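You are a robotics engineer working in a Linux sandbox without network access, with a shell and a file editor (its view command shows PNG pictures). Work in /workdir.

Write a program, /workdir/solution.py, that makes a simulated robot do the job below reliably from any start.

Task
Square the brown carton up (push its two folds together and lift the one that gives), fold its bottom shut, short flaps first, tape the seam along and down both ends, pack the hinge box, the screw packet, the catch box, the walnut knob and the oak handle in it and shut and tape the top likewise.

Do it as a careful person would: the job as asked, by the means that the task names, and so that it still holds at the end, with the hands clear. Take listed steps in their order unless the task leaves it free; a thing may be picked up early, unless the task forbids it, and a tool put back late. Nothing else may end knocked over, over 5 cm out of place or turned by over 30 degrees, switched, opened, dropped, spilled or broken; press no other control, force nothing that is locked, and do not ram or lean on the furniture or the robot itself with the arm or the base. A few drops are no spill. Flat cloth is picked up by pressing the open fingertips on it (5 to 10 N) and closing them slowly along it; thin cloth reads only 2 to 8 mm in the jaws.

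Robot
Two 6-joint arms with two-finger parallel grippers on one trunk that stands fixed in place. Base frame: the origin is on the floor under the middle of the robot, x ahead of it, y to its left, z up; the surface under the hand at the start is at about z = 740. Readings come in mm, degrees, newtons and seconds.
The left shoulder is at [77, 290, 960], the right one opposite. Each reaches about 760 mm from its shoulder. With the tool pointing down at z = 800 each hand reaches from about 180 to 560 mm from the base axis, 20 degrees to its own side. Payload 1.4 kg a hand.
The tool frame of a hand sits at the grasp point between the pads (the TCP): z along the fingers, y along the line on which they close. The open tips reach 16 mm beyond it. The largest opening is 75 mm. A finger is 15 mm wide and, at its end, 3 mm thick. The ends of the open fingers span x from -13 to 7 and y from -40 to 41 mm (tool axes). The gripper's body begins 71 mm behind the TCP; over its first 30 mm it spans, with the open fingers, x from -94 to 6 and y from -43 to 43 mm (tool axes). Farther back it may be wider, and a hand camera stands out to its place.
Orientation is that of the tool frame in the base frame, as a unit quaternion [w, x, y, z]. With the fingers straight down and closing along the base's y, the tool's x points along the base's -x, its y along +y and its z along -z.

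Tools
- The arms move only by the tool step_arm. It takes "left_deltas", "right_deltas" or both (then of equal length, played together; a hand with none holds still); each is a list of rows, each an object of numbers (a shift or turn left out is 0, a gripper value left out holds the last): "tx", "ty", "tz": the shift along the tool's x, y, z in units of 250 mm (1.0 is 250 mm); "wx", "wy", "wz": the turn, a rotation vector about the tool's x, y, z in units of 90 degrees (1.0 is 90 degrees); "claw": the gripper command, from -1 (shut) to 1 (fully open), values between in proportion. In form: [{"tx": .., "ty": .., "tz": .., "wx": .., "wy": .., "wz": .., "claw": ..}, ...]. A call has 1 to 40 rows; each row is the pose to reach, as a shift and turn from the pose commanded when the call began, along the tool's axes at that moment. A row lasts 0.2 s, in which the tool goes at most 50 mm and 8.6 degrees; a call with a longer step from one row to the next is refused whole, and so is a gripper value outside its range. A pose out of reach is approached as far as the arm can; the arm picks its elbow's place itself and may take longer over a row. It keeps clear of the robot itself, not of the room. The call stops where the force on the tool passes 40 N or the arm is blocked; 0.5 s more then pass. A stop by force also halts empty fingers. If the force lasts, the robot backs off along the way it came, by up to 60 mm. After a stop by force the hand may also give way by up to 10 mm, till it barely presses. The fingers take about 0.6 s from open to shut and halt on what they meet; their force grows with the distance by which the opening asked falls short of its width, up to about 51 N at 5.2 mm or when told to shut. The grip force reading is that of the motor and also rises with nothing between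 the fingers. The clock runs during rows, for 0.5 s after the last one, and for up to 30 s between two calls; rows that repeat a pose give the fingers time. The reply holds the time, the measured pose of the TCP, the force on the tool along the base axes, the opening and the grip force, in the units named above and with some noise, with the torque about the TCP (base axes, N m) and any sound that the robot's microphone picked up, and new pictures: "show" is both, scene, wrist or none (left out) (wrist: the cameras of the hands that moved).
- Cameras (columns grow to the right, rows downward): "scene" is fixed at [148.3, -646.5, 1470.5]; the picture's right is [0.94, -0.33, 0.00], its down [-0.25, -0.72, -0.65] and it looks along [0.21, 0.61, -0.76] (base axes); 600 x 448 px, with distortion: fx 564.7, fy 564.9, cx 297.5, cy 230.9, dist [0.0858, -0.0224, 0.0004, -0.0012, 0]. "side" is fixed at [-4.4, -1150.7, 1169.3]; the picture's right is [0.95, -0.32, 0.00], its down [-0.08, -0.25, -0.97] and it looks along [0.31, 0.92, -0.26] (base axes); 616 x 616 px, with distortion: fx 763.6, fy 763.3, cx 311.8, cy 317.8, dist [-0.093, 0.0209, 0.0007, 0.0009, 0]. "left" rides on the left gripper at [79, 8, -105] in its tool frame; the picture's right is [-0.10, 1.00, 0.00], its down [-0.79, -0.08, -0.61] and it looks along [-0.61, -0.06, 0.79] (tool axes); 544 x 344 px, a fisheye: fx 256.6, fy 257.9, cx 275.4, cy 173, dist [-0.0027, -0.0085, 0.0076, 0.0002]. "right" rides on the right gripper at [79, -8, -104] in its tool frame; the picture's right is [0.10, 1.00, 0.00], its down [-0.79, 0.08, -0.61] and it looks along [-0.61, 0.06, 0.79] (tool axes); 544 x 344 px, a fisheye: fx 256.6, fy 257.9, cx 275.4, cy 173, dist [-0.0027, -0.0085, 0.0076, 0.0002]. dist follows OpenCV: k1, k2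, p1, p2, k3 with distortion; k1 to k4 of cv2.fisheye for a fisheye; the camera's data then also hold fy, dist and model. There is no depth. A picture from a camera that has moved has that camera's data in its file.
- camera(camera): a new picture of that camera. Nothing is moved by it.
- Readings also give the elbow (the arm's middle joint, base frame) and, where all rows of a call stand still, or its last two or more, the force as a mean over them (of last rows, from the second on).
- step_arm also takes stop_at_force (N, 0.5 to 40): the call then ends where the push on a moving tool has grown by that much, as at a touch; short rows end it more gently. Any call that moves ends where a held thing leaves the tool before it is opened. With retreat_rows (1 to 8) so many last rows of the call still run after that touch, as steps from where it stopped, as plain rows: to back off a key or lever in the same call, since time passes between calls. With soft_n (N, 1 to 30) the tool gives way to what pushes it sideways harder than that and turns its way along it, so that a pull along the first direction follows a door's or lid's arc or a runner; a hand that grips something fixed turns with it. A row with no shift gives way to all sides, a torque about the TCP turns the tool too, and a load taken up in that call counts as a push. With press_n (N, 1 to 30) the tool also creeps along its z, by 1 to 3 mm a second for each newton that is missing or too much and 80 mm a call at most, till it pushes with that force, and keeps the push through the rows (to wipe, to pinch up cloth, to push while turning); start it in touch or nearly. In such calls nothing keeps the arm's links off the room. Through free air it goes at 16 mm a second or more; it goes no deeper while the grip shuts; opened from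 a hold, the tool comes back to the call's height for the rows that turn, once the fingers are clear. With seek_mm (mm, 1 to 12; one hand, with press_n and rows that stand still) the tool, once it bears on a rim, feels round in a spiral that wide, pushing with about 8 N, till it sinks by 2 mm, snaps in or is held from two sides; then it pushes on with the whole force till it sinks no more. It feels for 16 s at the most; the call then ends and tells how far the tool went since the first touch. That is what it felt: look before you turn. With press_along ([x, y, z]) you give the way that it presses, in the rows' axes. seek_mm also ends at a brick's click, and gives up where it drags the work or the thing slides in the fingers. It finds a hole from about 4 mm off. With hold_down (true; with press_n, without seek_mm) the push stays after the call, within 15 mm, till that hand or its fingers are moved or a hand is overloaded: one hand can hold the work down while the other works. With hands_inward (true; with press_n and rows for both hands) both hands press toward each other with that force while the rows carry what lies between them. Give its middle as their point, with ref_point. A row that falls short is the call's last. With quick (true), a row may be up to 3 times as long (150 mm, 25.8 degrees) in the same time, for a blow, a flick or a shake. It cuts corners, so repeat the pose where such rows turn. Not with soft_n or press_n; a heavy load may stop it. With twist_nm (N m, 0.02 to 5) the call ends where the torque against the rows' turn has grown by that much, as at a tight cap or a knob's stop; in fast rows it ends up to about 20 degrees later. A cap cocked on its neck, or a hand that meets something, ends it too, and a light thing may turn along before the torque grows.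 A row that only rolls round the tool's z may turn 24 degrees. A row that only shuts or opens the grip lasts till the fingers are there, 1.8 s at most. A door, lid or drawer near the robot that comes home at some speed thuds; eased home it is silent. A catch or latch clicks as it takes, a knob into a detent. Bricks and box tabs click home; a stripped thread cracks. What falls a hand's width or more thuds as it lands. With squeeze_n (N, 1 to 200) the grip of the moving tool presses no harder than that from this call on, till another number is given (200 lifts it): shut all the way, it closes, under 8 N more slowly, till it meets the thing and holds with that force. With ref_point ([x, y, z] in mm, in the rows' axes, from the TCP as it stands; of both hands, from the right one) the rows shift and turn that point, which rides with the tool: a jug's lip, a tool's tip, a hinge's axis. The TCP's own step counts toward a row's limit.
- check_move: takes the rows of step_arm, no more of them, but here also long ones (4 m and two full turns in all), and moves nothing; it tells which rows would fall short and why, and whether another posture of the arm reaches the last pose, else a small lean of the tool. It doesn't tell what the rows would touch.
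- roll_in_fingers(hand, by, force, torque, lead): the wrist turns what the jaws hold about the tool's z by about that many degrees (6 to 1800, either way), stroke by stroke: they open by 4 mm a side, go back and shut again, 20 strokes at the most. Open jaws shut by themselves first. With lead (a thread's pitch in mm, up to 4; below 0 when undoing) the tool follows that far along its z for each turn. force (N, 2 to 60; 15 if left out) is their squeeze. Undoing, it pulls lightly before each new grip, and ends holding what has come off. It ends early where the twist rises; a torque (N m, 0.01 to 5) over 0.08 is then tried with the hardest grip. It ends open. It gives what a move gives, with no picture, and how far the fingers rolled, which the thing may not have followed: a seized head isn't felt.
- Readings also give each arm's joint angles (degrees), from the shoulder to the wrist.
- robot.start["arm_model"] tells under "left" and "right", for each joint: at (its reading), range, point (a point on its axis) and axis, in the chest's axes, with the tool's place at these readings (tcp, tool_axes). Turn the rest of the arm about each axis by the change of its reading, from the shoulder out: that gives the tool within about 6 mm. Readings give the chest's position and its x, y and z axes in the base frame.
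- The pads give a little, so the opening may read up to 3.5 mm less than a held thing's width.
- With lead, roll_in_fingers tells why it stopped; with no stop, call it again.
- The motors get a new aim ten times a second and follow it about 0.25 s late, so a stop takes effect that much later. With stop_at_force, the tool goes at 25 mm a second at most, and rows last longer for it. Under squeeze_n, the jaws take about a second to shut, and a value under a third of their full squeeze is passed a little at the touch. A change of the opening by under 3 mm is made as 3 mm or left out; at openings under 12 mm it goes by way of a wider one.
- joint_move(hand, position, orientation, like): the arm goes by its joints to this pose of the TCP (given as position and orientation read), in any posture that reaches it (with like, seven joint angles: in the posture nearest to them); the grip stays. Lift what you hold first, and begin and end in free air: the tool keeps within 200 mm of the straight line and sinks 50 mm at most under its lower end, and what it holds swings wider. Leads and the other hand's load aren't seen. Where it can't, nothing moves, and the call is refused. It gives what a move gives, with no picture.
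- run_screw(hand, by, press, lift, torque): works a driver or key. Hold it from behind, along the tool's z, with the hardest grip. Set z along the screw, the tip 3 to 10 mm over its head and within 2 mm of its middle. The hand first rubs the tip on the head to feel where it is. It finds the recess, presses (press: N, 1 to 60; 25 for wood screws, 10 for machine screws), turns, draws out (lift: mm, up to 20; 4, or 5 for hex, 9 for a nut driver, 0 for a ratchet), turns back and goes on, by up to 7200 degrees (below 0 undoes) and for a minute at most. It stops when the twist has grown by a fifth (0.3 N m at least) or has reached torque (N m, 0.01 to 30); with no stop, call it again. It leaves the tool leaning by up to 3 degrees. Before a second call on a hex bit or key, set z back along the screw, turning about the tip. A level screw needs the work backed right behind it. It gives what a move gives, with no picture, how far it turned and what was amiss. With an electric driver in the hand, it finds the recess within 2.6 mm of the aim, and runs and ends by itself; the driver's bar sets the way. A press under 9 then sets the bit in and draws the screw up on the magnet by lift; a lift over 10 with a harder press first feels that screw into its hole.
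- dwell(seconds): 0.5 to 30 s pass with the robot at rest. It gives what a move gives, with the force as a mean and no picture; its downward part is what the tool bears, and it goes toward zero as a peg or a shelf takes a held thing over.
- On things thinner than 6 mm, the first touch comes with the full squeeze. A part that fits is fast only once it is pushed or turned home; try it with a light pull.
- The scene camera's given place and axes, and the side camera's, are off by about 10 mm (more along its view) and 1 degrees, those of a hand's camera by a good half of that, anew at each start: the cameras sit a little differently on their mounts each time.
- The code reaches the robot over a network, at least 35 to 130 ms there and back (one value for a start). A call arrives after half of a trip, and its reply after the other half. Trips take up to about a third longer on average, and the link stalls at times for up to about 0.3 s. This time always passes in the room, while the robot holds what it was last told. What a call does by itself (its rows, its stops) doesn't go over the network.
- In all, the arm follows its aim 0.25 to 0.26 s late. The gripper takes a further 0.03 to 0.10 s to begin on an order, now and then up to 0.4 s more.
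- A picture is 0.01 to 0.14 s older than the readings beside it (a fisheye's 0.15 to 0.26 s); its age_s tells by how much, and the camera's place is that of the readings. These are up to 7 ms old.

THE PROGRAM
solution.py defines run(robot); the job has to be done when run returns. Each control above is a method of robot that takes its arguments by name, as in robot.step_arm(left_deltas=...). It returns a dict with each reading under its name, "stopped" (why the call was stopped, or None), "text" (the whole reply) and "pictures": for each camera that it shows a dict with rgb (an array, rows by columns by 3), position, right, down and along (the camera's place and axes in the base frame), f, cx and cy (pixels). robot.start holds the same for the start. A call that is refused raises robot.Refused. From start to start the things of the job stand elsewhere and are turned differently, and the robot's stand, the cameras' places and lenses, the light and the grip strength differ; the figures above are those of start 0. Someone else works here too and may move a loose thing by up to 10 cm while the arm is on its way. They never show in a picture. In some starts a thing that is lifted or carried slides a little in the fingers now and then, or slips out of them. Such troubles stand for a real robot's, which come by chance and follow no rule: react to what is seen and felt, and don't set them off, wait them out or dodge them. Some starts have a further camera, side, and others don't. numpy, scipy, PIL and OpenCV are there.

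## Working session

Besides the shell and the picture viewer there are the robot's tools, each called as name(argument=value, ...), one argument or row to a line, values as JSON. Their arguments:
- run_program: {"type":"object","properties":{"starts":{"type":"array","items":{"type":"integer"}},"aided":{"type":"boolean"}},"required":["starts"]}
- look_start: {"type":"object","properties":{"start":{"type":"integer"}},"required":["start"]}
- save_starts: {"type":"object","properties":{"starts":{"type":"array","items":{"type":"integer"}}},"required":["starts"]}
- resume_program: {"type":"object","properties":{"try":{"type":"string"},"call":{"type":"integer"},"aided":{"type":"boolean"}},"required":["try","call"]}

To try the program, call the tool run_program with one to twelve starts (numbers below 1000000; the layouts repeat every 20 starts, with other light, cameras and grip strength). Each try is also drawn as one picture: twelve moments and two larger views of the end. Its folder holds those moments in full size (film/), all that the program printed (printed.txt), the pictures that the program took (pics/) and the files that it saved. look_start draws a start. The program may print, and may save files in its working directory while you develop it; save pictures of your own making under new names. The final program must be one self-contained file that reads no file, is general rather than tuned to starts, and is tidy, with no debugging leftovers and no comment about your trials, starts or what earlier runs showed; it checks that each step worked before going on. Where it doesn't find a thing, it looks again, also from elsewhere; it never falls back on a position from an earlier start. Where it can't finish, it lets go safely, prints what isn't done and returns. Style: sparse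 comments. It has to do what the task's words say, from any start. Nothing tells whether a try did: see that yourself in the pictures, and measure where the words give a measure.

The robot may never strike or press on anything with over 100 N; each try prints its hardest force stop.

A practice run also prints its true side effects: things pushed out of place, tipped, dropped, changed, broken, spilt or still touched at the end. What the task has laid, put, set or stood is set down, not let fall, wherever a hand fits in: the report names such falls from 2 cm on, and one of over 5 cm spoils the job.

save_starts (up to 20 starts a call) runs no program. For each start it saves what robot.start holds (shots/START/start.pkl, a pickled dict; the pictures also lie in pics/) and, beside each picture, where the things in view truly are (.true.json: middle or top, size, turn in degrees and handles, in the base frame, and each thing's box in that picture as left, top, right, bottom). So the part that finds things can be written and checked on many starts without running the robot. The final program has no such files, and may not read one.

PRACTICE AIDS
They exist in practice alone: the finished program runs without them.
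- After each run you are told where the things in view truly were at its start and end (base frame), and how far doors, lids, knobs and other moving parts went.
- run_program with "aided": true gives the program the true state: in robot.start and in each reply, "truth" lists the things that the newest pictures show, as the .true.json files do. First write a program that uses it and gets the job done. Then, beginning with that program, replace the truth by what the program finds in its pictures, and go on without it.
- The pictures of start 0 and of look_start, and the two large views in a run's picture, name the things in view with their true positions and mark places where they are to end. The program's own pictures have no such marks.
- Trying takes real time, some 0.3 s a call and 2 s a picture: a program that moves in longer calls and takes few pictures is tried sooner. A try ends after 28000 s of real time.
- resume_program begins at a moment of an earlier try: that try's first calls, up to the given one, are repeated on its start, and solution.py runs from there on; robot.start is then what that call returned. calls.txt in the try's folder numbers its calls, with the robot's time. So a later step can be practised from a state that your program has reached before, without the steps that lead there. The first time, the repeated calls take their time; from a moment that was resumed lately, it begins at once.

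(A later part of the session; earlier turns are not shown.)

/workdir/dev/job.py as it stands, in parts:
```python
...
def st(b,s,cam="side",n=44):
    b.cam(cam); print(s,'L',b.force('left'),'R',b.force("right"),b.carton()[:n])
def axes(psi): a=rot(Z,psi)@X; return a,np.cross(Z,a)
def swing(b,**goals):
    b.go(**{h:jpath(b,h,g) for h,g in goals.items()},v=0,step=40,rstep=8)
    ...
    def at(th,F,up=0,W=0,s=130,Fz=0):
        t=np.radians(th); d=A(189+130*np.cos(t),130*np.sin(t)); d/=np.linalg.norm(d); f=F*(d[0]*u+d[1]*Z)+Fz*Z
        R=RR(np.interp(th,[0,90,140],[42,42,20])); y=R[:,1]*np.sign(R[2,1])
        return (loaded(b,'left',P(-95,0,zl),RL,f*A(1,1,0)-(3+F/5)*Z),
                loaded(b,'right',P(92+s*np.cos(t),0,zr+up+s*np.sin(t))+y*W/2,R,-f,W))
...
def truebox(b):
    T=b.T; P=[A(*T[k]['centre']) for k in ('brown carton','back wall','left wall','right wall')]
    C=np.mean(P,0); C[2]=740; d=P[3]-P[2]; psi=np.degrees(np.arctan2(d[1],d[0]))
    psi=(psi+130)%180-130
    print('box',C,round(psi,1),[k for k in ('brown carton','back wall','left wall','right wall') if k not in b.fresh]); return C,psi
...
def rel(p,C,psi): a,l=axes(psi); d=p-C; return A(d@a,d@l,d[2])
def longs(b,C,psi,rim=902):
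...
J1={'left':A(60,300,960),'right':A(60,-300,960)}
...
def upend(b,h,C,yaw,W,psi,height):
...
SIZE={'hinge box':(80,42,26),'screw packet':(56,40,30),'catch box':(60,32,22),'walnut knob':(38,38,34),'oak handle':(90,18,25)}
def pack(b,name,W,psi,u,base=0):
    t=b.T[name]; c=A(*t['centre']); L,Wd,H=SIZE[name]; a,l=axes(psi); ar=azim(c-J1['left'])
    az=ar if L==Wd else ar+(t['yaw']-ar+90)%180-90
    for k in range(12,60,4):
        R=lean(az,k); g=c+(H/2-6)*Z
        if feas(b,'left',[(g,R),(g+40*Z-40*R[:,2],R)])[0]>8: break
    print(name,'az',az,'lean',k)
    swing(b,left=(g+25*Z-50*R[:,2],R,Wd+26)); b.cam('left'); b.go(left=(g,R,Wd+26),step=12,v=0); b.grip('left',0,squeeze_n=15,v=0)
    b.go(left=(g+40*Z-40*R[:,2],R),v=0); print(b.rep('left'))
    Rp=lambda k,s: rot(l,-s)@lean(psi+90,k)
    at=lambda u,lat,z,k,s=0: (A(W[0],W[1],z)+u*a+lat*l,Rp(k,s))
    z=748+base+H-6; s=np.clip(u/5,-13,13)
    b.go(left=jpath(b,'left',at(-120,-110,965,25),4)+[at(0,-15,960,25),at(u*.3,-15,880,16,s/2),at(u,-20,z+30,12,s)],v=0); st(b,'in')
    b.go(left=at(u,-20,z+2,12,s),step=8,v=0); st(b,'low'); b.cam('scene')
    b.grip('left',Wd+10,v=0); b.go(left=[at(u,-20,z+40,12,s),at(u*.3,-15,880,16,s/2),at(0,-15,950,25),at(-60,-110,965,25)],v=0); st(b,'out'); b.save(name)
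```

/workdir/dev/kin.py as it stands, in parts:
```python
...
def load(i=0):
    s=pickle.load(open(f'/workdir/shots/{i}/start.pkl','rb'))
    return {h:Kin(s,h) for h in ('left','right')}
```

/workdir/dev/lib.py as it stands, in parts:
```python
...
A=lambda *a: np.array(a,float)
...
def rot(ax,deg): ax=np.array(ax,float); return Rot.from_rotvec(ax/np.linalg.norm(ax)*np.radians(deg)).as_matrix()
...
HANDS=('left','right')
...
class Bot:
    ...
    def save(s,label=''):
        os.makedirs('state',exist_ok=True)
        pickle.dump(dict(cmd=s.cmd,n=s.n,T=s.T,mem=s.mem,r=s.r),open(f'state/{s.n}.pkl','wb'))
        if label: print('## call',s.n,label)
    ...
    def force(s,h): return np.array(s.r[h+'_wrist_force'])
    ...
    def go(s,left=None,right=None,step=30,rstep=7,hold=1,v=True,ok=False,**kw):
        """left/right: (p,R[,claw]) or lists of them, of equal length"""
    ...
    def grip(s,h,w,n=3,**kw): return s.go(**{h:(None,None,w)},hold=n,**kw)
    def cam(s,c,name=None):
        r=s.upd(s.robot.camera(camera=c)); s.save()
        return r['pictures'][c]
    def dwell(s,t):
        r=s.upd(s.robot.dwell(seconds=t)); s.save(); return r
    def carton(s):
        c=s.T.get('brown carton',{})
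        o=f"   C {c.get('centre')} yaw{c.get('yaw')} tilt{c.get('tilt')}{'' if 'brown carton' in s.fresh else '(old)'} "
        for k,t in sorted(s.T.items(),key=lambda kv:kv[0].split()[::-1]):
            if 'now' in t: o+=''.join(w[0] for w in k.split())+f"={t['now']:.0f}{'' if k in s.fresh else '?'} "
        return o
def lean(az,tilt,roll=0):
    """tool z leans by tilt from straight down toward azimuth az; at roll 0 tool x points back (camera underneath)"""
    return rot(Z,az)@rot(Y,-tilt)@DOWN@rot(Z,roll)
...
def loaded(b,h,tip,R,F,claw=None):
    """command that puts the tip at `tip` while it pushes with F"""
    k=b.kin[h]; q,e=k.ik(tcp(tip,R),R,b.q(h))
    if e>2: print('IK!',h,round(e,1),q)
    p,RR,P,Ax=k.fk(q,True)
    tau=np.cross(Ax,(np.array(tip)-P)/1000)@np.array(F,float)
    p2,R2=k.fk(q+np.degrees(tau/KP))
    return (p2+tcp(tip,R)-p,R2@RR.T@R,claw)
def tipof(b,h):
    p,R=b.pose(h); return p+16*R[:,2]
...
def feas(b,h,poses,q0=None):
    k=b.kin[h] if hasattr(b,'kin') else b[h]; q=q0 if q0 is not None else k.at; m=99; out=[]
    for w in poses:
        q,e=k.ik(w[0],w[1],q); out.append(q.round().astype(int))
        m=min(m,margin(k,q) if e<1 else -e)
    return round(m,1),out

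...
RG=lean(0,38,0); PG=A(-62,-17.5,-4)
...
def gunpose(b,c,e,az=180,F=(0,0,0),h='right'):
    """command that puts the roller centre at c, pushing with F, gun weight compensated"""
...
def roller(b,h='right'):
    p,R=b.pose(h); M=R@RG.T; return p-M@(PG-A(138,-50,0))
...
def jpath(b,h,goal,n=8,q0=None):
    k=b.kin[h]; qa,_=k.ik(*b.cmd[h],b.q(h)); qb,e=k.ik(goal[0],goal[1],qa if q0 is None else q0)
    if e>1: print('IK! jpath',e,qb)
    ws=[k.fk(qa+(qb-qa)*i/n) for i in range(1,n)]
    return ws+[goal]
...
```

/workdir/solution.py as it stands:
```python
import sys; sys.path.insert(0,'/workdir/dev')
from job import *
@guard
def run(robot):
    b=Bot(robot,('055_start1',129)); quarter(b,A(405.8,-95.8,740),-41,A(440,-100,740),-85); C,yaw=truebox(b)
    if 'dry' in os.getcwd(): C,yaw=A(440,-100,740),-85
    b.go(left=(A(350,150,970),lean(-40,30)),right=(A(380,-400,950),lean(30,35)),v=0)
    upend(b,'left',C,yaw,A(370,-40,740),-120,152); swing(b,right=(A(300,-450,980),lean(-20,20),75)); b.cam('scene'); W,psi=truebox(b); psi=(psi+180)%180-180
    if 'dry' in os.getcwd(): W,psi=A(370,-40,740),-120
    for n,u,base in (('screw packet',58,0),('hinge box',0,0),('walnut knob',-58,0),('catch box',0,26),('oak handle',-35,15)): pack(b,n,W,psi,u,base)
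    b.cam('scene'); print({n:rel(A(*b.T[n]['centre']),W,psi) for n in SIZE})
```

```bash
cd /workdir; for r in 051 052 054 055 038; do echo "#### $r"; cat runs/${r}_start1/solution.py; done; cat dev/vis.py dev/mont.py dev/crop.py
```

```text
#### 051
import sys; sys.path.insert(0,'/workdir/dev')
import lib
from job import *
lib.RG=RG=lean(0,8,180); lib.PG=PG=A(-55,-17.5,-6)
@guard
def run(robot):
    b=Bot(robot,('049_start1',49)); longs(b,A(405,-84.2),-43.7); C,psi=truebox(b); C[2]=902; a,l=axes(psi)
    def s(t): b.cam('side'); print(t,'L',rel(tipof(b,'left'),C,psi),b.force('left'),'R',rel(roller(b),C,psi),b.force('right'),b.carton()[:75])
    G=rot(Z,22); p=A(438,-567,769)+G@PG; R=G@RG
    b.go(right=(A(290,-330,960),lean(30,40),60),v=0)
    b.go(right=jpath(b,'right',(p+A(0,0,120),R)),v=0)
    b.go(right=(p,R,60),step=15,v=0); b.grip('right',0,squeeze_n=200,v=0)
    b.go(right=(p+A(0,0,120),R),v=0); b.save('gun')
    RL=lean(psi,45)
    def hold(z,F,W): return loaded(b,'left',C-62*a+z*Z,RL,-F*Z,W)
    swing(b,left=hold(90,0,50)); b.go(left=hold(50,0,50),v=0)
    b.go(left=[hold(28,4,50),hold(15,10,44),hold(5,18,40)],step=8,v=0); s('held'); b.save('straddle')
    g=lambda u,z,e=60,Fa=0,Fz=0,lat=0: gunpose(b,C+u*a+z*Z+lat*l,e,psi+180,-Fa*a-Fz*Z)
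    b.go(right=jpath(b,'right',g(150,-20,90,lat=-90)),v=0); b.go(right=g(135,-50,90),v=0); s('over'); b.save('over')
    b.go(right=[g(108,-50,90,Fa=6)],step=8,v=0); s('press'); b.cam('scene'); b.save('press')
    b.go(right=[g(108,-25,90,Fa=6)],step=8,v=0); s('up'); 
    b.go(right=[g(108,-5,88,Fa=6)],step=8,v=0); s('up'); b.save('rim')
    b.go(right=[g(104,10,84,Fa=4),g(97,19,80,Fa=2,Fz=2),g(85,17,76,Fa=2,Fz=8)],step=8,v=0); s('top'); b.cam('scene')
    b.go(right=[g(50,15,72,Fa=3,Fz=12)],step=8,v=0); s('top'); b.cam('scene'); b.cam('left'); b.save('top')
#### 052
import sys; sys.path.insert(0,'/workdir/dev')
import lib
from job import *
lib.RG=RG=lean(0,8,180); lib.PG=PG=A(-55,-17.5,-6)
@guard
def run(robot):
    b=Bot(robot,('051_start1',91)); C=A(402.5,-84,902); psi=-44.2; a,l=axes(psi)
    def s(t): b.cam('side'); print(t,'L',rel(tipof(b,'left'),C,psi),b.force('left'),'R',rel(roller(b),C,psi),b.force('right'),b.carton()[:75])
    g=lambda u,z,e=60,Fa=0,Fz=0,lat=0: gunpose(b,C+u*a+z*Z+lat*l,e,psi+180,-Fa*a-Fz*Z)
    RL=lean(psi,45); R2=lean(psi-48,58)
    hold=lambda u,lat,z,F,R,W=0: loaded(b,'left',C+u*a+lat*l+z*Z,R,-F*Z,W)
    b.go(left=[hold(-70,0,0,0,RL,40),hold(-75,20,30,0,RL,40),hold(-40,110,40,0,lean(psi-25,55)),hold(30,90,40,0,R2),hold(30,48,25,0,R2)],v=0); s('aside')
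    b.go(left=hold(30,48,4,12,R2),step=8,v=0); s('hold2'); b.save('hold2')
    b.go(right=[g(0,10,60,3,10),g(-40,10,48,3,10)],step=10,v=0); s('mid')
    b.go(right=[g(-80,10,34,3,10)],step=10,v=0); s('end'); b.cam('scene'); b.save('end')
    b.go(right=[g(-95,8,28,2,6),g(-106,0,24,0,4),g(-108,-15,22,-4,3)],step=6,v=0); s('round')
    b.go(right=[g(-108,-48,22,-5,3)],step=8,v=0); s('down'); b.cam('scene'); b.save('down')
    for e in (32,42,50):
        b.go(right=[g(-108,-48,e,-6,1)],rstep=4,v=0); s(e)
    b.go(right=[g(-135,-55,45)],step=8,v=0); s('off'); b.cam('scene')
#### 054
import sys; sys.path.insert(0,'/workdir/dev')
import lib
from job import *
lib.RG=RG=lean(0,8,180); lib.PG=PG=A(-55,-17.5,-6)
@guard
def run(robot):
    b=Bot(robot,('052_start1',102)); C=A(402.5,-84,902); psi=-44.2; a,l=axes(psi)
    def s(t): b.cam('side'); print(t,'R',rel(roller(b),C,psi),b.force('right'),b.carton()[:45])
    g=lambda u,z,e=60,Fa=0,Fz=0,lat=0: gunpose(b,C+u*a+z*Z+lat*l,e,psi+180,-Fa*a-Fz*Z)
    R2=lean(psi-48,58)
    hold=lambda u,lat,z,F,R,W=0: loaded(b,'left',C+u*a+lat*l+z*Z,R,-F*Z,W)
    b.go(left=[hold(30,48,5,0,R2),hold(30,48,20,0,R2),hold(40,5,20,0,R2)],v=0)
    b.go(left=hold(40,5,4,16,R2),step=8,v=0); b.save('hold3')
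    b.go(right=g(-108,-15,18,-9,0),step=5); s('press'); b.save('press')
    for z in (-35,-52):
        b.go(right=g(-108,z,18,-9,0),step=8,v=0); s(z)
    b.save('down')
    for e in (35,48,58,66):
        b.go(right=[g(-108,-52,e,-7,0)],rstep=4,v=0); s(e)
    b.go(right=[g(-140,-60,55)],step=8,v=0); s('off')
#### 055
import sys; sys.path.insert(0,'/workdir/dev')
import lib
from job import *
lib.RG=RG=lean(0,8,180); lib.PG=PG=A(-55,-17.5,-6)
@guard
def run(robot):
    b=Bot(robot,('054_start1',120)); C=A(405,-95,902); psi=-41; a,l=axes(psi)
    g=lambda u,z,e=60,Fa=0,Fz=0,lat=0: gunpose(b,C+u*a+z*Z+lat*l,e,psi+180,-Fa*a-Fz*Z)
    R2=lean(psi-48,58)
    b.go(left=[(tcp(C+40*a+20*l+30*Z,R2),R2),(A(480,130,960),lean(-60,50))],v=0)
    b.go(right=[g(-130,50,60),g(100,50,70,lat=-100)],v=0)
    G=rot(Z,22); p=A(438,-567,769)+G@PG; R=G@RG
    swing(b,right=(p+A(0,0,140),R)); b.go(right=(p+3*Z,R),step=10,v=0); b.grip('right',60,v=0); b.go(right=(p+120*Z,R),v=0); b.cam('right')
    swing(b,right=(A(470,-330,900),lean(60,50)),left=(A(330,120,960),lean(-45,50))); b.cam('side'); b.save('gun back'); C,psi=truebox(b)
    quarter(b,C,psi,114,66,142,20); quarter(b,C+20*axes(psi)[1],psi,66,50,95,-20)
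#### 038
import sys; sys.path.insert(0,'/workdir/dev')
from lib import *
@guard
def run(robot):
    b=Bot(robot,('033_start1',84))
    def st(s): b.cam('side'); print(s,b.force('left'),b.force('right'),b.carton())
    yaw=-94; u=rot(Z,yaw)@X; v=np.cross(Z,u); C=A(329,-51,902)
    def pl(H,n,s,z,R,W=75):
        yi=R[:,1]*np.sign(R[:,1]@n)
        return (tcp(H+s*n+z*Z-yi*W/2,R),R,W)
    H=C+93*u-4*Z+30*v; n=-u; R=lean(yaw+90,7)
    b.go(right=[pl(H,n,W-6,-38,R,W) for W in (45,32,17)],hold=2,v=0); b.dwell(6)
    b.go(right=pl(H,n,42,-36,R),hold=3,v=0)
    b.go(right=[pl(H,n,40,20,R),pl(H,n,20,90,R)],step=12,v=0)
    g,R=b.cmd['left']
    b.grip('left',50,v=0); b.go(left=(g+A(-10,90,90),R),v=0)
    RR=lean(yaw+180,35); g=C+45*u+50*Z
    b.go(right=[(g+60*Z+30*u,RR,50),(g,RR,50)],v=0); b.grip('right',0,squeeze_n=30,v=0)
    b.go(right=(g-5*Z,RR),v=0); st('held')
    H=C-92*u-4*Z+30*v; n=u; R=lean(yaw+90,7)
    b.go(left=[pl(H,n,-50,80,R),pl(H,n,-30,50,R)],v=0)
    b.go(left=[pl(H,n,*w,R) for w in ((0,48),(20,42),(35,30),(42,8),(40,-15),(38,-38))],step=10,v=0)
    b.go(left=[pl(H,n,W-6,-38,R,W) for W in (45,32,17)],hold=2,v=0); b.dwell(6)
    b.go(left=pl(H,n,42,-36,R),hold=3,v=0)
    b.go(left=[pl(H,n,40,20,R),pl(H,n,20,75,R),pl(H,n,-100,85,lean(-60,30))],step=12,v=0); st('off'); b.save('shorts')
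    C2=A(430,-50,902)
    c0=C+65*v
    def at(f,dz):
        Rz=rot(Z,-86*f); return (c0+(C2-c0)*f+Rz@(g-c0)+dz*Z,Rz@RR)
    b.go(right=[at(f,2) for f in (0,.25,.5,.75,1)]+[at(1,-3)],step=15,rstep=5,v=0)
    b.grip('right',50,v=0); p,R=b.cmd['right']
    b.go(right=[(p+A(-10,0,50),R),(A(330,-230,1000),lean(45,35))],v=0); st('free'); b.save('radial')
    f,k=A(*b.T['front bottom flap']['pivot']),A(*b.T['back bottom flap']['pivot'])
    C=(f+k)/2 if k[1]<-90 else C2; a=rot(Z,2)@X; l=np.cross(Z,a); print(C); b.mem['C']=C
    RL=lean(2,30); g=C+66*l-45*a+42*Z
    b.go(left=[(g+60*Z-30*a,RL,50),(g,RL,50)],v=0); b.grip('left',0,squeeze_n=30,v=0)
    b.go(left=loaded(b,'left',g+16*RL[:,2],RL,-8*Z),v=0); st('held')
    def pad(an,r,k,F=0,x=40,out=0):
        t=np.radians(an); R=lean(92,k)
        tip=C-63*l+x*a+r*(np.sin(t)*l+np.cos(t)*Z)+(5+out)*(np.sin(t)*Z-np.cos(t)*l)
        return loaded(b,'right',tip,R,F*(np.cos(t)*l-np.sin(t)*Z),75)
    b.go(right=[pad(0,70,40,out=40),pad(0,48,40,out=15)],v=0)
    for seq in ([(0,48,40,0),(15,48,40,1)],[(30,48,40,2),(45,46,40,3)],[(60,44,40,3),(75,42,40,4),(90,40,40,4)],[(90,40,40,10)]):
        b.go(right=[pad(*w) for w in seq],step=8,v=0); st(seq[-1])
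    b.save('right shut')
    b.go(left=(g,RL),v=0); b.grip('left',56,v=0)
    def stra(an,r,F=0,x=-55):
        t=np.radians(an)
        tip=C+63*l+x*a+r*(-np.sin(t)*l+np.cos(t)*Z)+4.5*(np.sin(t)*Z+np.cos(t)*l)-28*l
        return loaded(b,'left',tip,RL,F*(-np.cos(t)*l-np.sin(t)*Z),56)
    for seq in ([(0,42,0),(15,42,1)],[(30,42,2),(45,42,3)],[(60,40,3),(75,38,4),(90,36,4)],[(90,36,14)]):
        b.go(left=[stra(*w) for w in seq],step=8,v=0); st(seq[-1])
    b.save('both shut')
    b.go(right=[pad(90,40,40,0),pad(90,-20,40,out=50),(A(400,-330,980),lean(70,30),60)],v=0); st('right off'); b.cam('scene'); b.cam('left'); b.save('left holds')
import numpy as np, cv2, json, pickle
def project(c,P):
    P=np.asarray(P,float); d=P-np.asarray(c['position'])
    x,y,z=d@np.asarray(c['right']),d@np.asarray(c['down']),d@np.asarray(c['along'])
    k=c['dist']
    if c['model']=='fisheye':
        r=np.hypot(x,y)+1e-9; th=np.arctan2(r,z); t2=th*th
        s=th*(1+t2*(k[0]+t2*(k[1]+t2*(k[2]+t2*k[3]))))/r
        u,v=x*s,y*s; ok=th<1.3
    else:
        ok=z>1; z=np.where(ok,z,1); a,b=x/z,y/z; r2=a*a+b*b; ok&=r2<0.9
        g=1+r2*(k[0]+r2*(k[1]+r2*k[4]))
        u=a*g+2*k[2]*a*b+k[3]*(r2+2*a*a); v=b*g+k[2]*(r2+2*b*b)+2*k[3]*a*b
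    uv=np.stack([c['f']*u+c['cx'],c['fy']*v+c['cy']],-1)
    return np.where(ok[...,None],uv,-1e4)
def ray(c,uv):
    uv=np.asarray(uv,float); sh=uv.shape[:-1]; p=uv.reshape(-1,1,2)
    K=np.array([[c['f'],0,c['cx']],[0,c['fy'],c['cy']],[0,0,1]])
    if c['model']=='fisheye':
        m=(p[:,0]-[c['cx'],c['cy']])/[c['f'],c['fy']]; rd=np.linalg.norm(m,axis=1)+1e-12; th=rd.copy(); k=c['dist']
        for _ in range(6): t2=th*th; th=rd/(1+t2*(k[0]+t2*(k[1]+t2*(k[2]+t2*k[3]))))
        d=np.c_[m/rd[:,None]*np.sin(th)[:,None],np.cos(th)]
    else:
        m=cv2.undistortPoints(p,K,np.array(c['dist'],float))[:,0]; d=np.c_[m,np.ones(len(m))]
    d=d@np.array([c['right'],c['down'],c['along']]); d/=np.linalg.norm(d,axis=1)[:,None]
    return d.reshape(*sh,3)
def onplane(c,uv,z):
    d=ray(c,uv); o=np.asarray(c['position']); return o+d*((z-o[2])/d[...,2])[...,None]
def ortho(c,z=740,xr=(0,900),yr=(-750,550),res=2):
    xs=np.arange(xr[1],xr[0],-res); ys=np.arange(yr[1],yr[0],-res)
    P=np.stack(np.broadcast_arrays(xs[:,None],ys[None,:],z),-1).astype(float)
    uv=project(c,P).astype(np.float32)
    return cv2.remap(c['rgb'],uv[...,0],uv[...,1],cv2.INTER_LINEAR)
def loadpic(path):
    c=json.load(open(path[:-4]+'.json')); c['rgb']=cv2.imread(path)[...,::-1].copy(); return c
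import sys,glob,cv2,numpy as np
# mont.py run pattern [cols] [scale] [from]
run=sorted(glob.glob('/workdir/runs/*'))[-1] if sys.argv[1]=='-' else glob.glob(f'/workdir/runs/{sys.argv[1]}*')[0]
pats=sys.argv[2].split(',')
cols=int(sys.argv[3]) if len(sys.argv)>3 else 3
sc=float(sys.argv[4]) if len(sys.argv)>4 else 1
fr=int(sys.argv[5]) if len(sys.argv)>5 else 1
to=int(sys.argv[6]) if len(sys.argv)>6 else 1e9
fs=sorted({f for p in pats for f in glob.glob(f'{run}/pics/*{p}*.png')},key=lambda f:(int(f.split('/')[-1].split('_')[0]),f))
fs=[f for f in fs if fr<=int(f.split('/')[-1].split('_')[0])<=to]
ims=[]
for f in fs:
    im=cv2.imread(f); sc=float(sys.argv[4])*(0.5584 if 'side' in f else 0.768 if 'scene' in f else 1); im=cv2.resize(im,None,fx=sc,fy=sc,interpolation=cv2.INTER_CUBIC if sc>1 else cv2.INTER_AREA)
    cv2.putText(im,f.split('/')[-1][:-4],(4,16),0,0.55,(0,255,255),2); ims.append(im)
rows=[ims[i:i+cols] for i in range(0,len(ims),cols)]
W=max(sum(i.shape[1] for i in r) for r in rows)
out=[]
for r in rows:
    o=np.zeros((max(i.shape[0] for i in r),W,3),np.uint8); x=0
    for im in r: o[:im.shape[0],x:x+im.shape[1]]=im; x+=im.shape[1]
    out.append(o)
out=np.vstack(out)
cv2.imwrite('/workdir/v/m.png',out); print(run,len(fs),out.shape)
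import sys,glob,cv2,numpy as np
# crop.py run pats x0 y0 x1 y1 scale cols [from to]
a=sys.argv
run=sorted(glob.glob('/workdir/runs/*'))[-1] if a[1]=='-' else glob.glob(f'/workdir/runs/{a[1]}*')[0]
x0,y0,x1,y1=map(int,a[3:7]); sc=float(a[7]); cols=int(a[8]); fr=int(a[9]) if len(a)>9 else 1; to=int(a[10]) if len(a)>10 else 1e9
fs=sorted({f for p in a[2].split(',') for f in glob.glob(f'{run}/pics/*{p}*.png')},key=lambda f:(int(f.split('/')[-1].split('_')[0]),f))
fs=[f for f in fs if fr<=int(f.split('/')[-1].split('_')[0])<=to]
ims=[]
for f in fs:
    im=cv2.resize(cv2.imread(f)[y0:y1,x0:x1],None,fx=sc,fy=sc,interpolation=cv2.INTER_CUBIC if sc>1 else cv2.INTER_AREA)
    cv2.putText(im,f.split('/')[-1][:3],(2,14),0,0.5,(0,255,255),2); ims.append(im)
while len(ims)%cols: ims.append(ims[0]*0)
out=np.vstack([np.hstack(ims[i:i+cols]) for i in range(0,len(ims),cols)])
cv2.imwrite('/workdir/v/m.png',out); print(run,len(fs),out.shape)
```

View /workdir/start0/pics/000_scene.png

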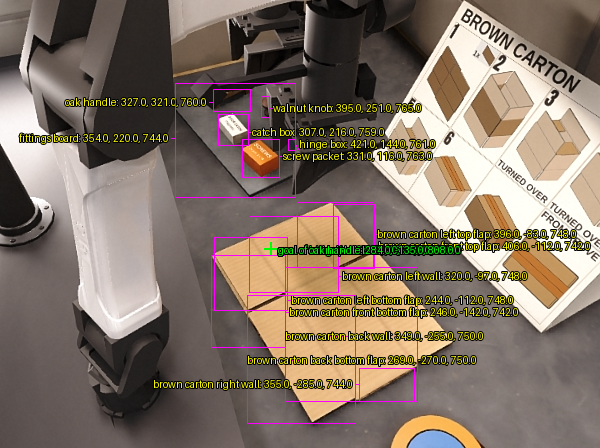

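View /workdir/start0/pics/000_side.png

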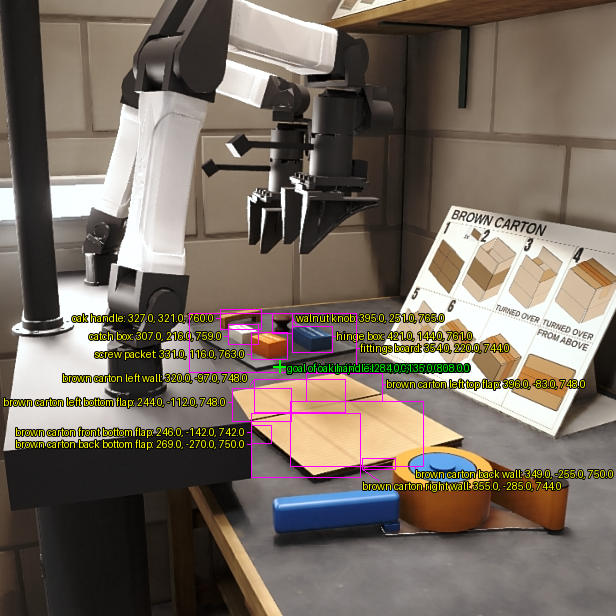

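```bash
cd /workdir; cat > /tmp/t1.py <<'E'
import sys; sys.path.insert(0,'/workdir/dev')
from job import *
K=load(1)
for W,psi in ((A(400,-80,740),-44),(A(370,-60,740),-47),(A(430,-80,740),-44)):
  a,l=axes(psi); print(W,psi,'r',np.linalg.norm((W-J1['left'])[:2]))
  for side in (1,-1):
    for u,lat,z,k in ((0,-15,960,12),(-60,-15,960,12),(0,-15,880,12),(58,-20,780,12),(0,-20,780,12),(-58,-20,780,12),(-35,-20,800,12)):
        o=[]
        for s in range(-20,45,4):
            R=rot(l,-s)@lean(psi+90*side,k); p=A(W[0],W[1],z)+u*a+lat*l*side
            m,q=feas(K,'left',[(p,R)])
            if m>4: o.append(s)
        print('  ',side,u,z,o[:1],o[-1:],q[0])
E
python3 /tmp/t1.py; cat shots/1/pics/*scene.true.json | head -c 2500
```

```text
[400. -80. 740.] -44 r 509.9019513592785
   1 0 960 [12] [44] [ 50  18 103  16 106  95]
   1 -60 960 [4] [44] [ 52   5 118  14 107  96]
   1 0 880 [4] [44] [ 50  25 113  -1 106  95]
   1 58 780 [12] [44] [ 50  49  99 -11 106  95]
   1 0 780 [0] [44] [ 51  41 117 -20 107  95]
   1 -58 780 [-12] [44] [ 52  33 132 -28 108  96]
   1 -35 800 [-8] [44] [ 52  32 126 -21 107  96]
   -1 0 960 [12] [44] [ 48  17 104  14  81 -87]
   -1 -60 960 [4] [44] [ 49   5 119  11  82 -86]
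   -1 0 880 [4] [44] [ 48  25 114  -3  81 -87]
   -1 58 780 [12] [44] [ 47  49 100 -13  80 -88]
   -1 0 780 [-4] [44] [ 48  40 118 -23  81 -87]
   -1 -58 780 [-12] [44] [ 48  33 133 -31  81 -87]
   -1 -35 800 [-8] [44] [ 48  32 127 -24  81 -87]
[370. -60. 740.] -47 r 475.0789408087881
   1 0 960 [8] [44] [ 51  10 113  14 105  93]
   1 -60 960 [0] [44] [ 52  -2 126  13 105  94]
   1 0 880 [0] [44] [ 51  19 122  -4 105  93]
   1 58 780 [4] [44] [ 51  44 110 -17 105  93]
   1 0 780 [-8] [44] [ 52  36 126 -26 105  94]
   1 -58 780 [-20] [44] [ 53  29 141 -34 106  94]
   1 -35 800 [-12] [44] [ 52  28 135 -26 106  94]
   -1 0 960 [8] [44] [ 49  10 113  13  79 -89]
   -1 -60 960 [0] [44] [ 49  -3 127  12  80 -88]
   -1 0 880 [0] [44] [ 49  19 123  -6  79 -89]
   -1 58 780 [4] [44] [ 48  43 111 -18  79 -89]
   -1 0 780 [-8] [44] [ 48  36 127 -27  79 -89]
   -1 -58 780 [-20] [44] [ 48  29 142 -36  79 -89]
   -1 -35 800 [-16] [44] [ 48  27 136 -28  79 -89]
[430. -80. 740.] -44 r 530.3772242470448
   1 0 960 [16] [44] [ 47  22  98  17 104  92]
   1 -60 960 [8] [44] [ 48   9 114  14 105  93]
   1 0 880 [8] [44] [ 47  29 107   1 104  92]
   1 58 780 [16] [44] [ 47  52  93  -8 104  93]
   1 0 780 [4] [44] [ 48  43 111 -18 105  93]
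   1 -58 780 [-8] [44] [ 49  36 127 -26 105  93]
   1 -35 800 [-4] [44] [ 48  35 121 -19 105  93]
   -1 0 960 [16] [44] [ 45  21  98  16  79 -89]
   -1 -60 960 [8] [44] [ 46   9 114  13  79 -89]
   -1 0 880 [8] [44] [ 45  29 108   0  79 -89]
   -1 58 780 [16] [44] [ 45  52  93  -9  78 -90]
   -1 0 780 [4] [44] [ 45  43 112 -19  78 -90]
   -1 -58 780 [-12] [44] [ 45  36 128 -28  79 -89]
   -1 -35 800 [-4] [44] [ 45  35 121 -20  79 -89]
{"time_s": 0.0, "things": [{"name": "brown carton", "centre": [423.0, -116.0, 742.0], "size": [190.0, 96.0, 4.0], "yaw": -93.0, "tilt": 0, "foot_top_z": [740.0, 743.0]}, {"name": "hinge box", "centre": [612.0, 183.0, 761.0], "size": [80.0, 42.0, 26.0], "yaw": -51.0, "tilt": 0, "foot_top_z": [748.0, 774.0], "box": [292, 190, 326, 215]}, {"name": "brown carton inside", "top": [381.0, -114.0, 808.0], "size": [178.0, 118.0], "yaw": -93.0}, {"name": "screw packet", "centre": [549.0, 113.0, 763.0], "size": [56.0, 40.0, 30.0], "yaw": -40.0, "tilt": 0, "foot_top_z": [748.0, 778.0], "box": [281, 213, 308, 234]}, {"name": "catch box", "centre": [477.0, 187.0, 759.0], "size": [60.0, 32.0, 22.0], "yaw": -47.0, "tilt": 0, "foot_top_z": [748.0, 770.0]}, {"name": "walnut knob", "centre": [535.0, 262.0, 765.0], "size": [38.0, 38.0, 34.0], "yaw": -135.0, "tilt": 0, "foot_top_z": [748.0, 782.0]}, {"name": "oak handle", "centre": [441.0, 288.0, 760.0], "size": [90.0, 18.0, 25.0], "yaw": -129.0, "tilt": 0, "foot_top_z": [748.0, 773.0], "box": [224, 182, 244, 209]}, {"name": "brown carton front bottom flap", "centre": [342.0, -112.0, 742.0], "handles": [[318.0, -80.0, 742.0]], "moves": "turns", "axis": [0.05, 1.0, 0.0], "pivot": [375.0, -113.0, 742.0], "now": 0.0, "shut_open": [90.0, 0.0], "box": [216, 286, 257, 349]}, {"name": "brown carton left bottom flap",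 "centre": [347.0, -82.0, 748.0], "handles": [[321.0, -101.0, 749.0]], "moves": "turns", "axis": [-0.05, -1.0, 0.03], "pivot": [380.0, -83.0, 748.0], "now": 0.0, "shut_open": [90.0, 0.0], "box": [217, 279, 260, 324]}, {"name": "brown carton back bottom flap", "centre": [335.0, -241.0, 750.0], "handles": [[309.0, -271.0, 750.0]], "moves": "turns", "axis": [-0.05, -1.0, 0.0], "pivot": [369.0, -243.0, 750.0], "now": 0.0, "shut_open": [90.0, 0.0], "box": [228, 318, 284, 399]}, {"name": "brown carton left wall", "centre": [424.0, -86.0, 748.0], "moves": "turns", "axis": [-1.0, 0.05, 0.0], "pivot": [421.0, -150.0, 748.0], "now": 2.0, "shut_open": [90.0, 0.0], "box": [245, 269, 301, 317]}, {"name": "brown carton back wall", "centre": [417.0, -245.0, 750.0], "moves": "turns", "axis": [-1.0, 0.05, 0.0], "pivot": [412.0, -340.0, 748.0], "now": 178.0, "shut_open": [90.0, 0.0], "box": [257, 307, 334, 391]}, {"name": "brown carton right bottom flap", "centre": [338.0, -272.0, 744.0], "handles": [[314.0, -250.0, 743.0]], "moves": "turns", "axis": [0.05, 1.0, -0.03], "pivot": [371.0, -273.0, 744.0], "now": -0.0, "shut_open": [90.0, 0.0]
```

```bash
cd /workdir; cat >> dev/job.py <<'E'
import lib
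lib.RG=RG=lean(0,16,180); lib.PG=PG=A(-55,-17.5,-6)
def tape(b,C,psi,rim,gp,gyaw):
    C=A(C[0],C[1],rim); a,l=axes(psi)
    def s(t): b.cam('side'); print(t,'L',rel(tipof(b,'left'),C,psi),b.force('left'),'R',rel(roller(b),C,psi),b.force('right'),b.carton()[:45])
    G=rot(Z,gyaw); p=A(*gp[:2],769)+G@PG; R=G@RG
    b.go(right=(A(290,-330,960),lean(30,40),60),v=0)
    b.go(right=jpath(b,'right',(p+A(0,0,120),R)),v=0)
    b.go(right=(p,R,60),step=15,v=0); b.grip('right',0,squeeze_n=200,v=0)
    b.go(right=(p+A(0,0,120),R),v=0); b.save('gun')
    RL=lean(psi,45); R2=lean(psi-48,58)
    hold=lambda u,lat,z,F,R,W=0: loaded(b,'left',C+u*a+lat*l+z*Z,R,-F*Z,W)
    swing(b,left=hold(-62,0,90,0,RL,50)); b.go(left=hold(-62,0,50,0,RL,50),v=0)
    b.go(left=[hold(-62,0,28,4,RL,50),hold(-62,0,15,10,RL,44),hold(-62,0,5,18,RL,40)],step=8,v=0); s('held'); print(b.carton()); b.save('straddle')
    g=lambda u,z,e=60,Fa=0,Fz=0,lat=0: gunpose(b,C+u*a+z*Z+lat*l,e,psi+180,-Fa*a-Fz*Z)
    b.go(right=jpath(b,'right',g(150,-20,90,lat=-90)),v=0); b.go(right=g(135,-50,90),v=0); s('over'); b.cam('right'); b.cam('left'); b.save('over')
    b.go(right=[g(108,-50,90,Fa=6)],step=8,v=0); s('press')
    b.go(right=[g(108,-5,88,Fa=6)],step=8,v=0); s('up')
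    b.go(right=[g(104,10,84,Fa=4),g(97,19,80,Fa=2,Fz=2),g(85,17,76,Fa=2,Fz=8),g(50,15,72,Fa=3,Fz=12)],step=8,v=0); s('top'); b.cam('left'); b.save('top')
    b.go(left=[hold(-70,0,0,0,RL,40),hold(-75,20,30,0,RL,40),hold(-40,110,40,0,lean(psi-25,55)),hold(40,90,40,0,R2)],v=0)
    b.go(right=[g(0,10,60,3,10),g(-40,10,48,3,10),g(-75,10,36,3,10)],step=10,v=0); s('end')
    b.go(left=[hold(40,5,25,0,R2),hold(40,5,4,16,R2)],step=10,v=0); b.save('hold')
    b.go(right=[g(-95,8,28,2,6),g(-106,0,24,0,4),g(-108,-15,22,-4,3)],step=6,v=0); s('round')
    b.go(right=[g(-108,z,18,-9,0) for z in (-17,-35,-52)],step=6,v=0); s('down'); b.save('down')
    b.go(right=[g(-108,-52,e,-7,0) for e in (35,48,60)],rstep=4,v=0); s('cut')
    b.go(right=[g(-140,-50,55)],step=8,v=0)
    b.go(left=[hold(40,20,30,0,R2),hold(-20,160,80,0,lean(psi-20,50))],v=0)
    b.go(right=[g(-130,50,60),g(100,50,70,lat=-100)],v=0)
    swing(b,right=(p+A(0,0,140),R)); b.go(right=(p+3*Z,R),step=10,v=0); b.grip('right',60,v=0); b.go(right=(p+120*Z,R),v=0); b.cam('scene'); b.cam('left'); s('gun back'); b.save('gun back')
def topshorts(b,C,psi,rim=838):
    a,l=axes(psi); C=A(C[0],C[1],rim-4)
    def pl(h,s,z,W=75,F=0,Fz=0,lat=0):
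        n=a if h=='left' else -a; ap,tilt=(25,10) if h=='left' else (0,17)
        R=rot(np.cross(n,Z),ap)@lean(psi+90,tilt); yi=R[:,1]*np.sign(R[:,1]@n)
        return loaded(b,h,C-92.5*n+(lat-16)*l+s*n+z*Z-yi*W/2,R,F*n-Fz*Z,W)
    def two(*ws,**kw): b.go(**{h:[pl(h,*w) for w in ws] for h in HANDS},v=0,**kw)
    def s(t): b.cam('scene'); print(t,b.force('left'),b.force('right'),b.carton())
    swing(b,left=pl('left',-50,100,20),right=pl('right',-45,52,20,lat=-110)); two((-35,52,20)); s('ready')
    two((0,48,30,2),(20,42,50,5,2),(35,30,65,3,5),step=10); s('half')
    two((42,8,75,0,6),(40,-15,75,-2,5),(38,-36,75,-4,4),step=10); s('in'); b.save('in')
    for W in (40,32): two((W-6,-36,W),hold=2); s(W)
    b.dwell(6)
    two((42,-34),hold=3); two((38,26,70),(-30,40,20),step=12); s('shorts'); b.save('shorts')
    b.go(right=pl('right',-45,45,20,lat=-130),v=0)
E
python3 - <<'E'
s=open('/workdir/dev/job.py').read()
s=s.replace("z=748+base+H-6; s=np.clip(u/5,-13,13)","z=748+base+H+2; s=np.clip(u/4,-10,15)")
s=s.replace("jpath(b,'left',at(-120,-110,965,25),4)+[at(0,-15,960,25),at(u*.3,-15,880,16,s/2),","jpath(b,'left',at(-90,100,965,12,20),4)+[at(-20,-15,960,14,14),at(u*.3-5,-15,880,14,s/2+6),")
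s=s.replace("at(u*.3,-15,880,16,s/2),at(0,-15,950,25),at(-60,-110,965,25)]","at(u*.3-5,-15,880,14,s/2+6),at(-20,-15,950,14,14),at(-90,100,965,12,20)]")
s=s.replace("b.go(left=at(u,-20,z+2,12,s),step=8,v=0); st(b,'low'); b.cam('scene')","b.go(left=at(u,-20,z+2,12,s),step=8,v=0); b.cam('left'); st(b,'low','scene'); print(name,b.T[name],name in b.fresh)")
s=s.replace(",v=0); st(b,'in')\n    b.go(left=at(u",",v=0)\n    b.go(left=at(u").replace("st(b,'out'); b.save(name)","b.save(name)")
s=s.replace("b.carton()[:75])\n    b.dwell(6)","b.carton())\n    b.dwell(6)")
open('/workdir/dev/job.py','w').write(s)
E
cat > solution.py <<'E'
import sys; sys.path.insert(0,'/workdir/dev')
from job import *
dry='dry' in os.getcwd()
@guard
def run(robot):
    b=Bot(robot,('059_start1',141)); C,yaw=truebox(b)
    b.go(left=(A(350,150,970),lean(-40,30)),right=(A(380,-400,950),lean(30,35)),v=0)
    upend(b,'left',C,yaw,A(400,-80,740),-44,152); swing(b,right=(A(380,-520,900),lean(-20,20),75))
    def box():
        b.cam('scene'); W,psi=truebox(b); return (A(400,-80,740),-44) if dry else (W,psi)
    W,psi=box()
    for n,u,base in (('screw packet',58,0),('hinge box',0,0),('walnut knob',-58,0),('catch box',0,26),('oak handle',-35,15)): pack(b,n,W,psi,u,base)
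    W,psi=box(); print({n:rel(A(*b.T[n]['centre']),W,psi) for n in SIZE}); b.save('packed')
    topshorts(b,W,psi); W,psi=box(); longs(b,W,psi,838); W,psi=box(); tape(b,W,psi,838,(438,-567),22)
E
python3 dev/dry.py 1 2>&1 | grep -v "^##" | cut -c1-150 | tail -30
```

```text
180 go l [535. 262. 776.] q[ 5 55 71 43 90  0] 
181 go l [535. 262. 776.] q[ 5 55 71 43 90  0] 
182 go l [527. 263. 855.] q[ 5 47 66 55 90  0] 
l [527. 263. 855.] q[ 5 47 66 55 90  0]
183 go l [344. -54. 814.] q[ 50  60  53  79 101  96] 
184 go l [344. -54. 786.] q[ 50  61  56  74 101  96] 
low L [-0.4  0.   0.3] R [ 0.2  0.7 -0.5] 
walnut knob {'name': 'walnut knob', 'centre': [535.0, 262.0, 765.0], 'size': [38.0, 38.0, 34.0], 'yaw': -135.0, 'tilt': 0, 'foot_top_z': [748.0, 782.0
187 go l [344. -54. 786.] q[ 50  61  56  74 101  96] 
188 go l [405.  54. 965.] q[33 15 93 50 98 79] 
catch box az -47.0 lean 12
189 go l [470. 195. 838.] q[ 15  37  86  46  84 -31] 
191 go l [477. 187. 764.] q[ 16  47  89  34  84 -31] 
192 go l [477. 187. 764.] q[ 16  47  89  34  84 -31] 
193 go l [471. 193. 843.] q[ 15  37  85  47  84 -31] 
l [471. 193. 843.] q[ 15  37  85  47  84 -31]
194 go l [386. -94. 828.] q[ 49  65  37  78 102  96] 
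195 go l [386. -94. 800.] q[ 49  66  43  72 102  96] 
low L [-0.4  0.   0.3] R [ 0.2  0.7 -0.5] 
catch box {'name': 'catch box', 'centre': [477.0, 187.0, 759.0], 'size': [60.0, 32.0, 22.0], 'yaw': -47.0, 'tilt': 0, 'foot_top_z': [748.0, 770.0]} Fa
198 go l [386. -94. 800.] q[ 49  66  43  72 102  96] 
199 go l [405.  54. 965.] q[33 15 93 50 98 79] 
oak handle az 51.00000000000003 lean 12
200 go l [434. 280. 840.] q[  2  28 101  44 100  52] 
202 go l [441. 288. 766.] q[  1  37 105  30  99  51] 
203 go l [441. 288. 766.] q[  1  37 105  30  99  51] 
204 go l [436. 282. 846.] q[  2  27 100  45 100  52] 
l [436. 282. 846.] q[  2  27 100  45 100  52]
INFEASIBLE left 2.2 [(21, array([ 50,  63,  40,  84, 102,  96]))] [ 50  67  37  86 101  96] [360.9 -70.1 820. ]
ABORT
```

```bash
cd /workdir; python3 - <<'E'
s=open('/workdir/dev/job.py').read()
s=s.replace("    at=lambda u,lat,z,k,s=0: (A(W[0],W[1],z)+u*a+lat*l,Rp(k,s))\n","""    def at(u,lat,z,k,s=0):
        p=A(W[0],W[1],z)+u*a+lat*l
        while feas(b,'left',[(p,Rp(k,s))])[0]<7 and s<50: s+=1
        return p,Rp(k,s)
""")
open('/workdir/dev/job.py','w').write(s)
E
python3 dev/dry.py 1 2>&1 | grep -v "^##" | cut -c1-130 | tail -8
```

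```text
277 go r [246.  81. 976.] q[ 82   6 137 -38 135 -25] 
278 go l [491.  60. 928.] q[ 21  24  97  17  59 -31] 
279 go r [ 389. -192. 1101.] q[  6 -33 135   1  57 -32] 
280 go r [ 394. -604.  903.] q[-53  34  82  60  75 105] 
281 go r [ 394. -604.  766.] q[-53  47  94  35  75 105] 
282 go r [ 394. -604.  766.] q[-53  47  94  35  75 105] 
283 go r [ 394. -604.  883.] q[-53  35  85  56  75 105] 
gun back L [-20. 160.  80.] [-0.4  0.   0.3] R [ 467.4 -218.2   51. ] [ 0.2  0.7 -0.5] 
```

resume_program(
  try="059_start1",
  call=141,
  aided=true,
)

```text
start 1: the program ran to its end; ended at 501 s after 132 calls; force stops 0; side effects: fit carton front top is still touched; fit gun is still touched; picture: runs/060_start1/film.png
truly, at the start (base frame, mm): brown carton middle [423.0, -116.0, 742.0], turned -93.0 degrees; hinge box middle [612.0, 183.0, 761.0], turned -51.0 degrees; brown carton inside top [381.0, -114.0, 808.0], turned -93.0 degrees; screw packet middle [549.0, 113.0, 763.0], turned -40.0 degrees; catch box middle [477.0, 187.0, 759.0], turned -47.0 degrees; walnut knob middle [535.0, 262.0, 765.0], turned -135.0 degrees; oak handle middle [441.0, 288.0, 760.0], turned -129.0 degrees; brown carton front bottom flap middle [342.0, -112.0, 742.0], turned to 0.0 degrees (shut 90.0, open 0.0); brown carton left bottom flap middle [347.0, -82.0, 748.0], turned to 0.0 degrees (shut 90.0, open 0.0); brown carton back bottom flap middle [335.0, -241.0, 750.0], turned to 0.0 degrees (shut 90.0, open 0.0); brown carton left wall middle [424.0, -86.0, 748.0], turned to 2.0 degrees (shut 90.0, open 0.0); brown carton back wall middle [417.0, -245.0, 750.0], turned to 178.0 degrees (shut 90.0, open 0.0); brown carton right bottom flap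 middle [338.0, -272.0, 744.0], turned to -0.0 degrees (shut 90.0, open 0.0); brown carton right wall middle [415.0, -276.0, 744.0], turned to 2.0 degrees (shut 90.0, open 0.0); brown carton left top flap middle [502.0, -89.0, 748.0], turned to 0.0 degrees (shut 90.0, open 0.0); brown carton front top flap middle [504.0, -120.0, 742.0], turned to 0.0 degrees (shut 90.0, open 0.0)
truly, at the end (base frame, mm): brown carton middle [455.0, -23.0, 790.0], turned -46.0 degrees; brown carton right top flap middle [453.0, -118.0, 834.0], turned to 90.0 degrees (shut 90.0, open 0.0); brown carton front top flap middle [431.0, -46.0, 838.0], turned to 89.8 degrees (shut 90.0, open 0.0); brown carton back top flap middle [387.0, -97.0, 838.0], turned to 90.4 degrees (shut 90.0, open 0.0); blue tape gun middle [238.0, 91.0, 896.0], turned -43.0 degrees; brown carton right wall middle [477.0, -141.0, 790.0], turned to 87.4 degrees (shut 90.0, open 0.0); brown carton left top flap middle [366.0, -25.0, 834.0], turned to 90.1 degrees (shut 90.0, open 0.0); brown carton back wall middle [364.0, -120.0, 790.0], turned to 92.6 degrees (shut 90.0, open 0.0); brown carton back bottom flap middle [387.0, -97.0, 742.0], turned to 90.0 degrees (shut 90.0, open 0.0); brown carton left wall middle [342.0, -2.0, 790.0], turned to 87.4 degrees (shut 90.0, open 0.0); carton leaflet middle [742.0, -228.0, 873.0], turned -83.0 degrees; fittings board middle [515.0, 214.0, 744.0], turned -135.0 degrees
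truly, parts that move: brown carton front bottom flap turns from 90 (shut) to 0 (open) degrees: 0 at the start, 0 to 90.6 on the way, 90.2 at the end; brown carton left bottom flap turns from 90 (shut) to 0 (open) degrees: 0 at the start, 0 to 99.2 on the way, 96.7 at the end; brown carton back bottom flap turns from 90 (shut) to 0 (open) degrees: 0 at the start, 0 to 90 on the way, 90 at the end; brown carton left wall turns from 90 (shut) to 0 (open) degrees: 2 at the start, 2 to 87.4 on the way, 87.4 at the end; brown carton back wall turns from 90 (shut) to 0 (open) degrees: 178 at the start, 92.6 to 178 on the way, 92.6 at the end; brown carton right bottom flap turns from 90 (shut) to 0 (open) degrees: -0 at the start, -0 to 97.5 on the way, 90.4 at the end; brown carton right wall turns from 90 (shut) to 0 (open) degrees: 2 at the start, 2 to 87.4 on the way, 87.4 at the end; brown carton left top flap turns from 90 (shut) to 0 (open) degrees: 0 at the start, -6.9 to 143.7 on the way, 90.1 at the end
6 -32.3  -6. ]    C [452.0, -20.0, 790.0] yaw-45.0 tilt90 bbf=90 fbf=90 lbf=97? rbf=90? btf=90 ftf=90 ltf=90 rtf=90 bw=93 lw=87 rw=87 
## call 242 both
free L [-2.   0.2 -0.1] R [-0.7  0.2 -1.1]    C [452.0, -20.0, 790.0] yaw-45.0 tilt90 b
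## call 244 creased
box [406.2 -69.  740. ] -45.4 []
## call 250 gun
held L [-72.3   1.3  -1.2] [-2.9  4.  20.4] R [ 471.2 -222.2   36. ] [ 0.1 -0.3 -4.6]    C [452.0, -20.0, 790.0] yaw-45.0 tilt90 bb
   C [452.0, -20.0, 790.0] yaw-45.0 tilt90 bbf=90 fbf=90 lbf=97? rbf=90? btf=90 ftf=87 ltf=90 rtf=90 bw=93 lw=87 rw=87 
## call 254 straddle
over L [-72.3   1.1  -1.2] [-2.6  3.2 20.9] R [130.6  -2.  -51.6] [-2.  -0.4 -4. ]    C [452.0, -20.0, 790.0] yaw-45.0 tilt90 bb
## call 259 over
260 go r p[ 503.3 -159.7  976.4] e[ 12.6 -13.9  -6.4] er[-6.3 -5.  -2.5] F[ 5.4 -2.7 -4.2] o21.8 g50.3 q[  6   8 126 -22  51 -13] heard: rip
press L [-72.3   1.1  -1.2] [-2.8  2.8 22.1] R [ 97.2  -4.2 -53.9] [ 5.4 -2.7 -4.2]    C [452.0, -20.0, 790.0] yaw-45.0 tilt90 bb
262 go r p[ 499.  -156.1 1021. ] e[ 12.4 -15.1  -8.5] er[-6.  -4.6 -2.8] F[ 4.  -2.4 -6.3] o21.8 g50.0 q[  7   3 121 -13  53 -14] heard: snap, rip
up L [-72.3   1.2  -1.2] [-2.   3.2 22.3] R [ 97.9  -4.1 -10.4] [ 4.  -2.4 -6.3]    C [452.0, -20.0, 790.0] yaw-45.0 tilt90 bb
264 go r p[ 417.9  -75.4 1036.8] e[16.7  3.3 28.9] er[ 0.4 -9.5  0.3] F[-0.2 -2.1  7.5] o21.8 g49.8 q[ 30 -13 133 -13  79 -21] heard: rip, rip
top L [-72.2   0.8  -1.2] [-1.4  3.1 21.3] R [36.4 -6.2  4.7] [-0.2 -2.1  7.5]    C [452.0, -20.0, 790.0] yaw-45.0 tilt90 bb
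## call 266 top
268 go r p[255.8  91.3 984.2] e[  3.5 -10.1   3. ] er[-7.  -5.6 -0.6] F[ 0.1 -0.6  5.9] o21.8 g50.0 q[ 83  12 133 -42 138 -44] heard: rip, rip, rip, rip
end L [39.7 91.4 38.5] [ 0.5 -0.2  0.3] R [-84.8   5.6   4.3] [ 0.1 -0.6  5.9]    C [452.0, -20.0, 790.0] yaw-45.0 tilt90 bb
## call 270 hold
round L [42.3  8.6  3.8] [-0.3  1.2 15.9] R [-106.5   -7.2  -25.8] [-0.6 -0.1 -3.4]    C [452.0, -20.0, 790.0] yaw-45.0 tilt90 bb
273 go r p[209.8 134.4 895.1] e[-13.2  23.3  14.3] er[10.6  5.4  6.7] F[-1.1 -1.9 -0.4] o21.8 g50.0 q[ 92  41 124 -64 152 -62] right hand out of reach, approached as far as the arm can: row 8 (row 8: the arm would meet the robot's body; short by 5.0 mm and 0.0 degrees) ; the right forearm leant on something, up to 40 N ; heard: rip ; hardest press of base, trunk or arm so far: 40 N ; stopped in row 9 (right hand): the arm was blocked (forearm on the robot's body); the commanded pose is now the measured one
ABORT
```

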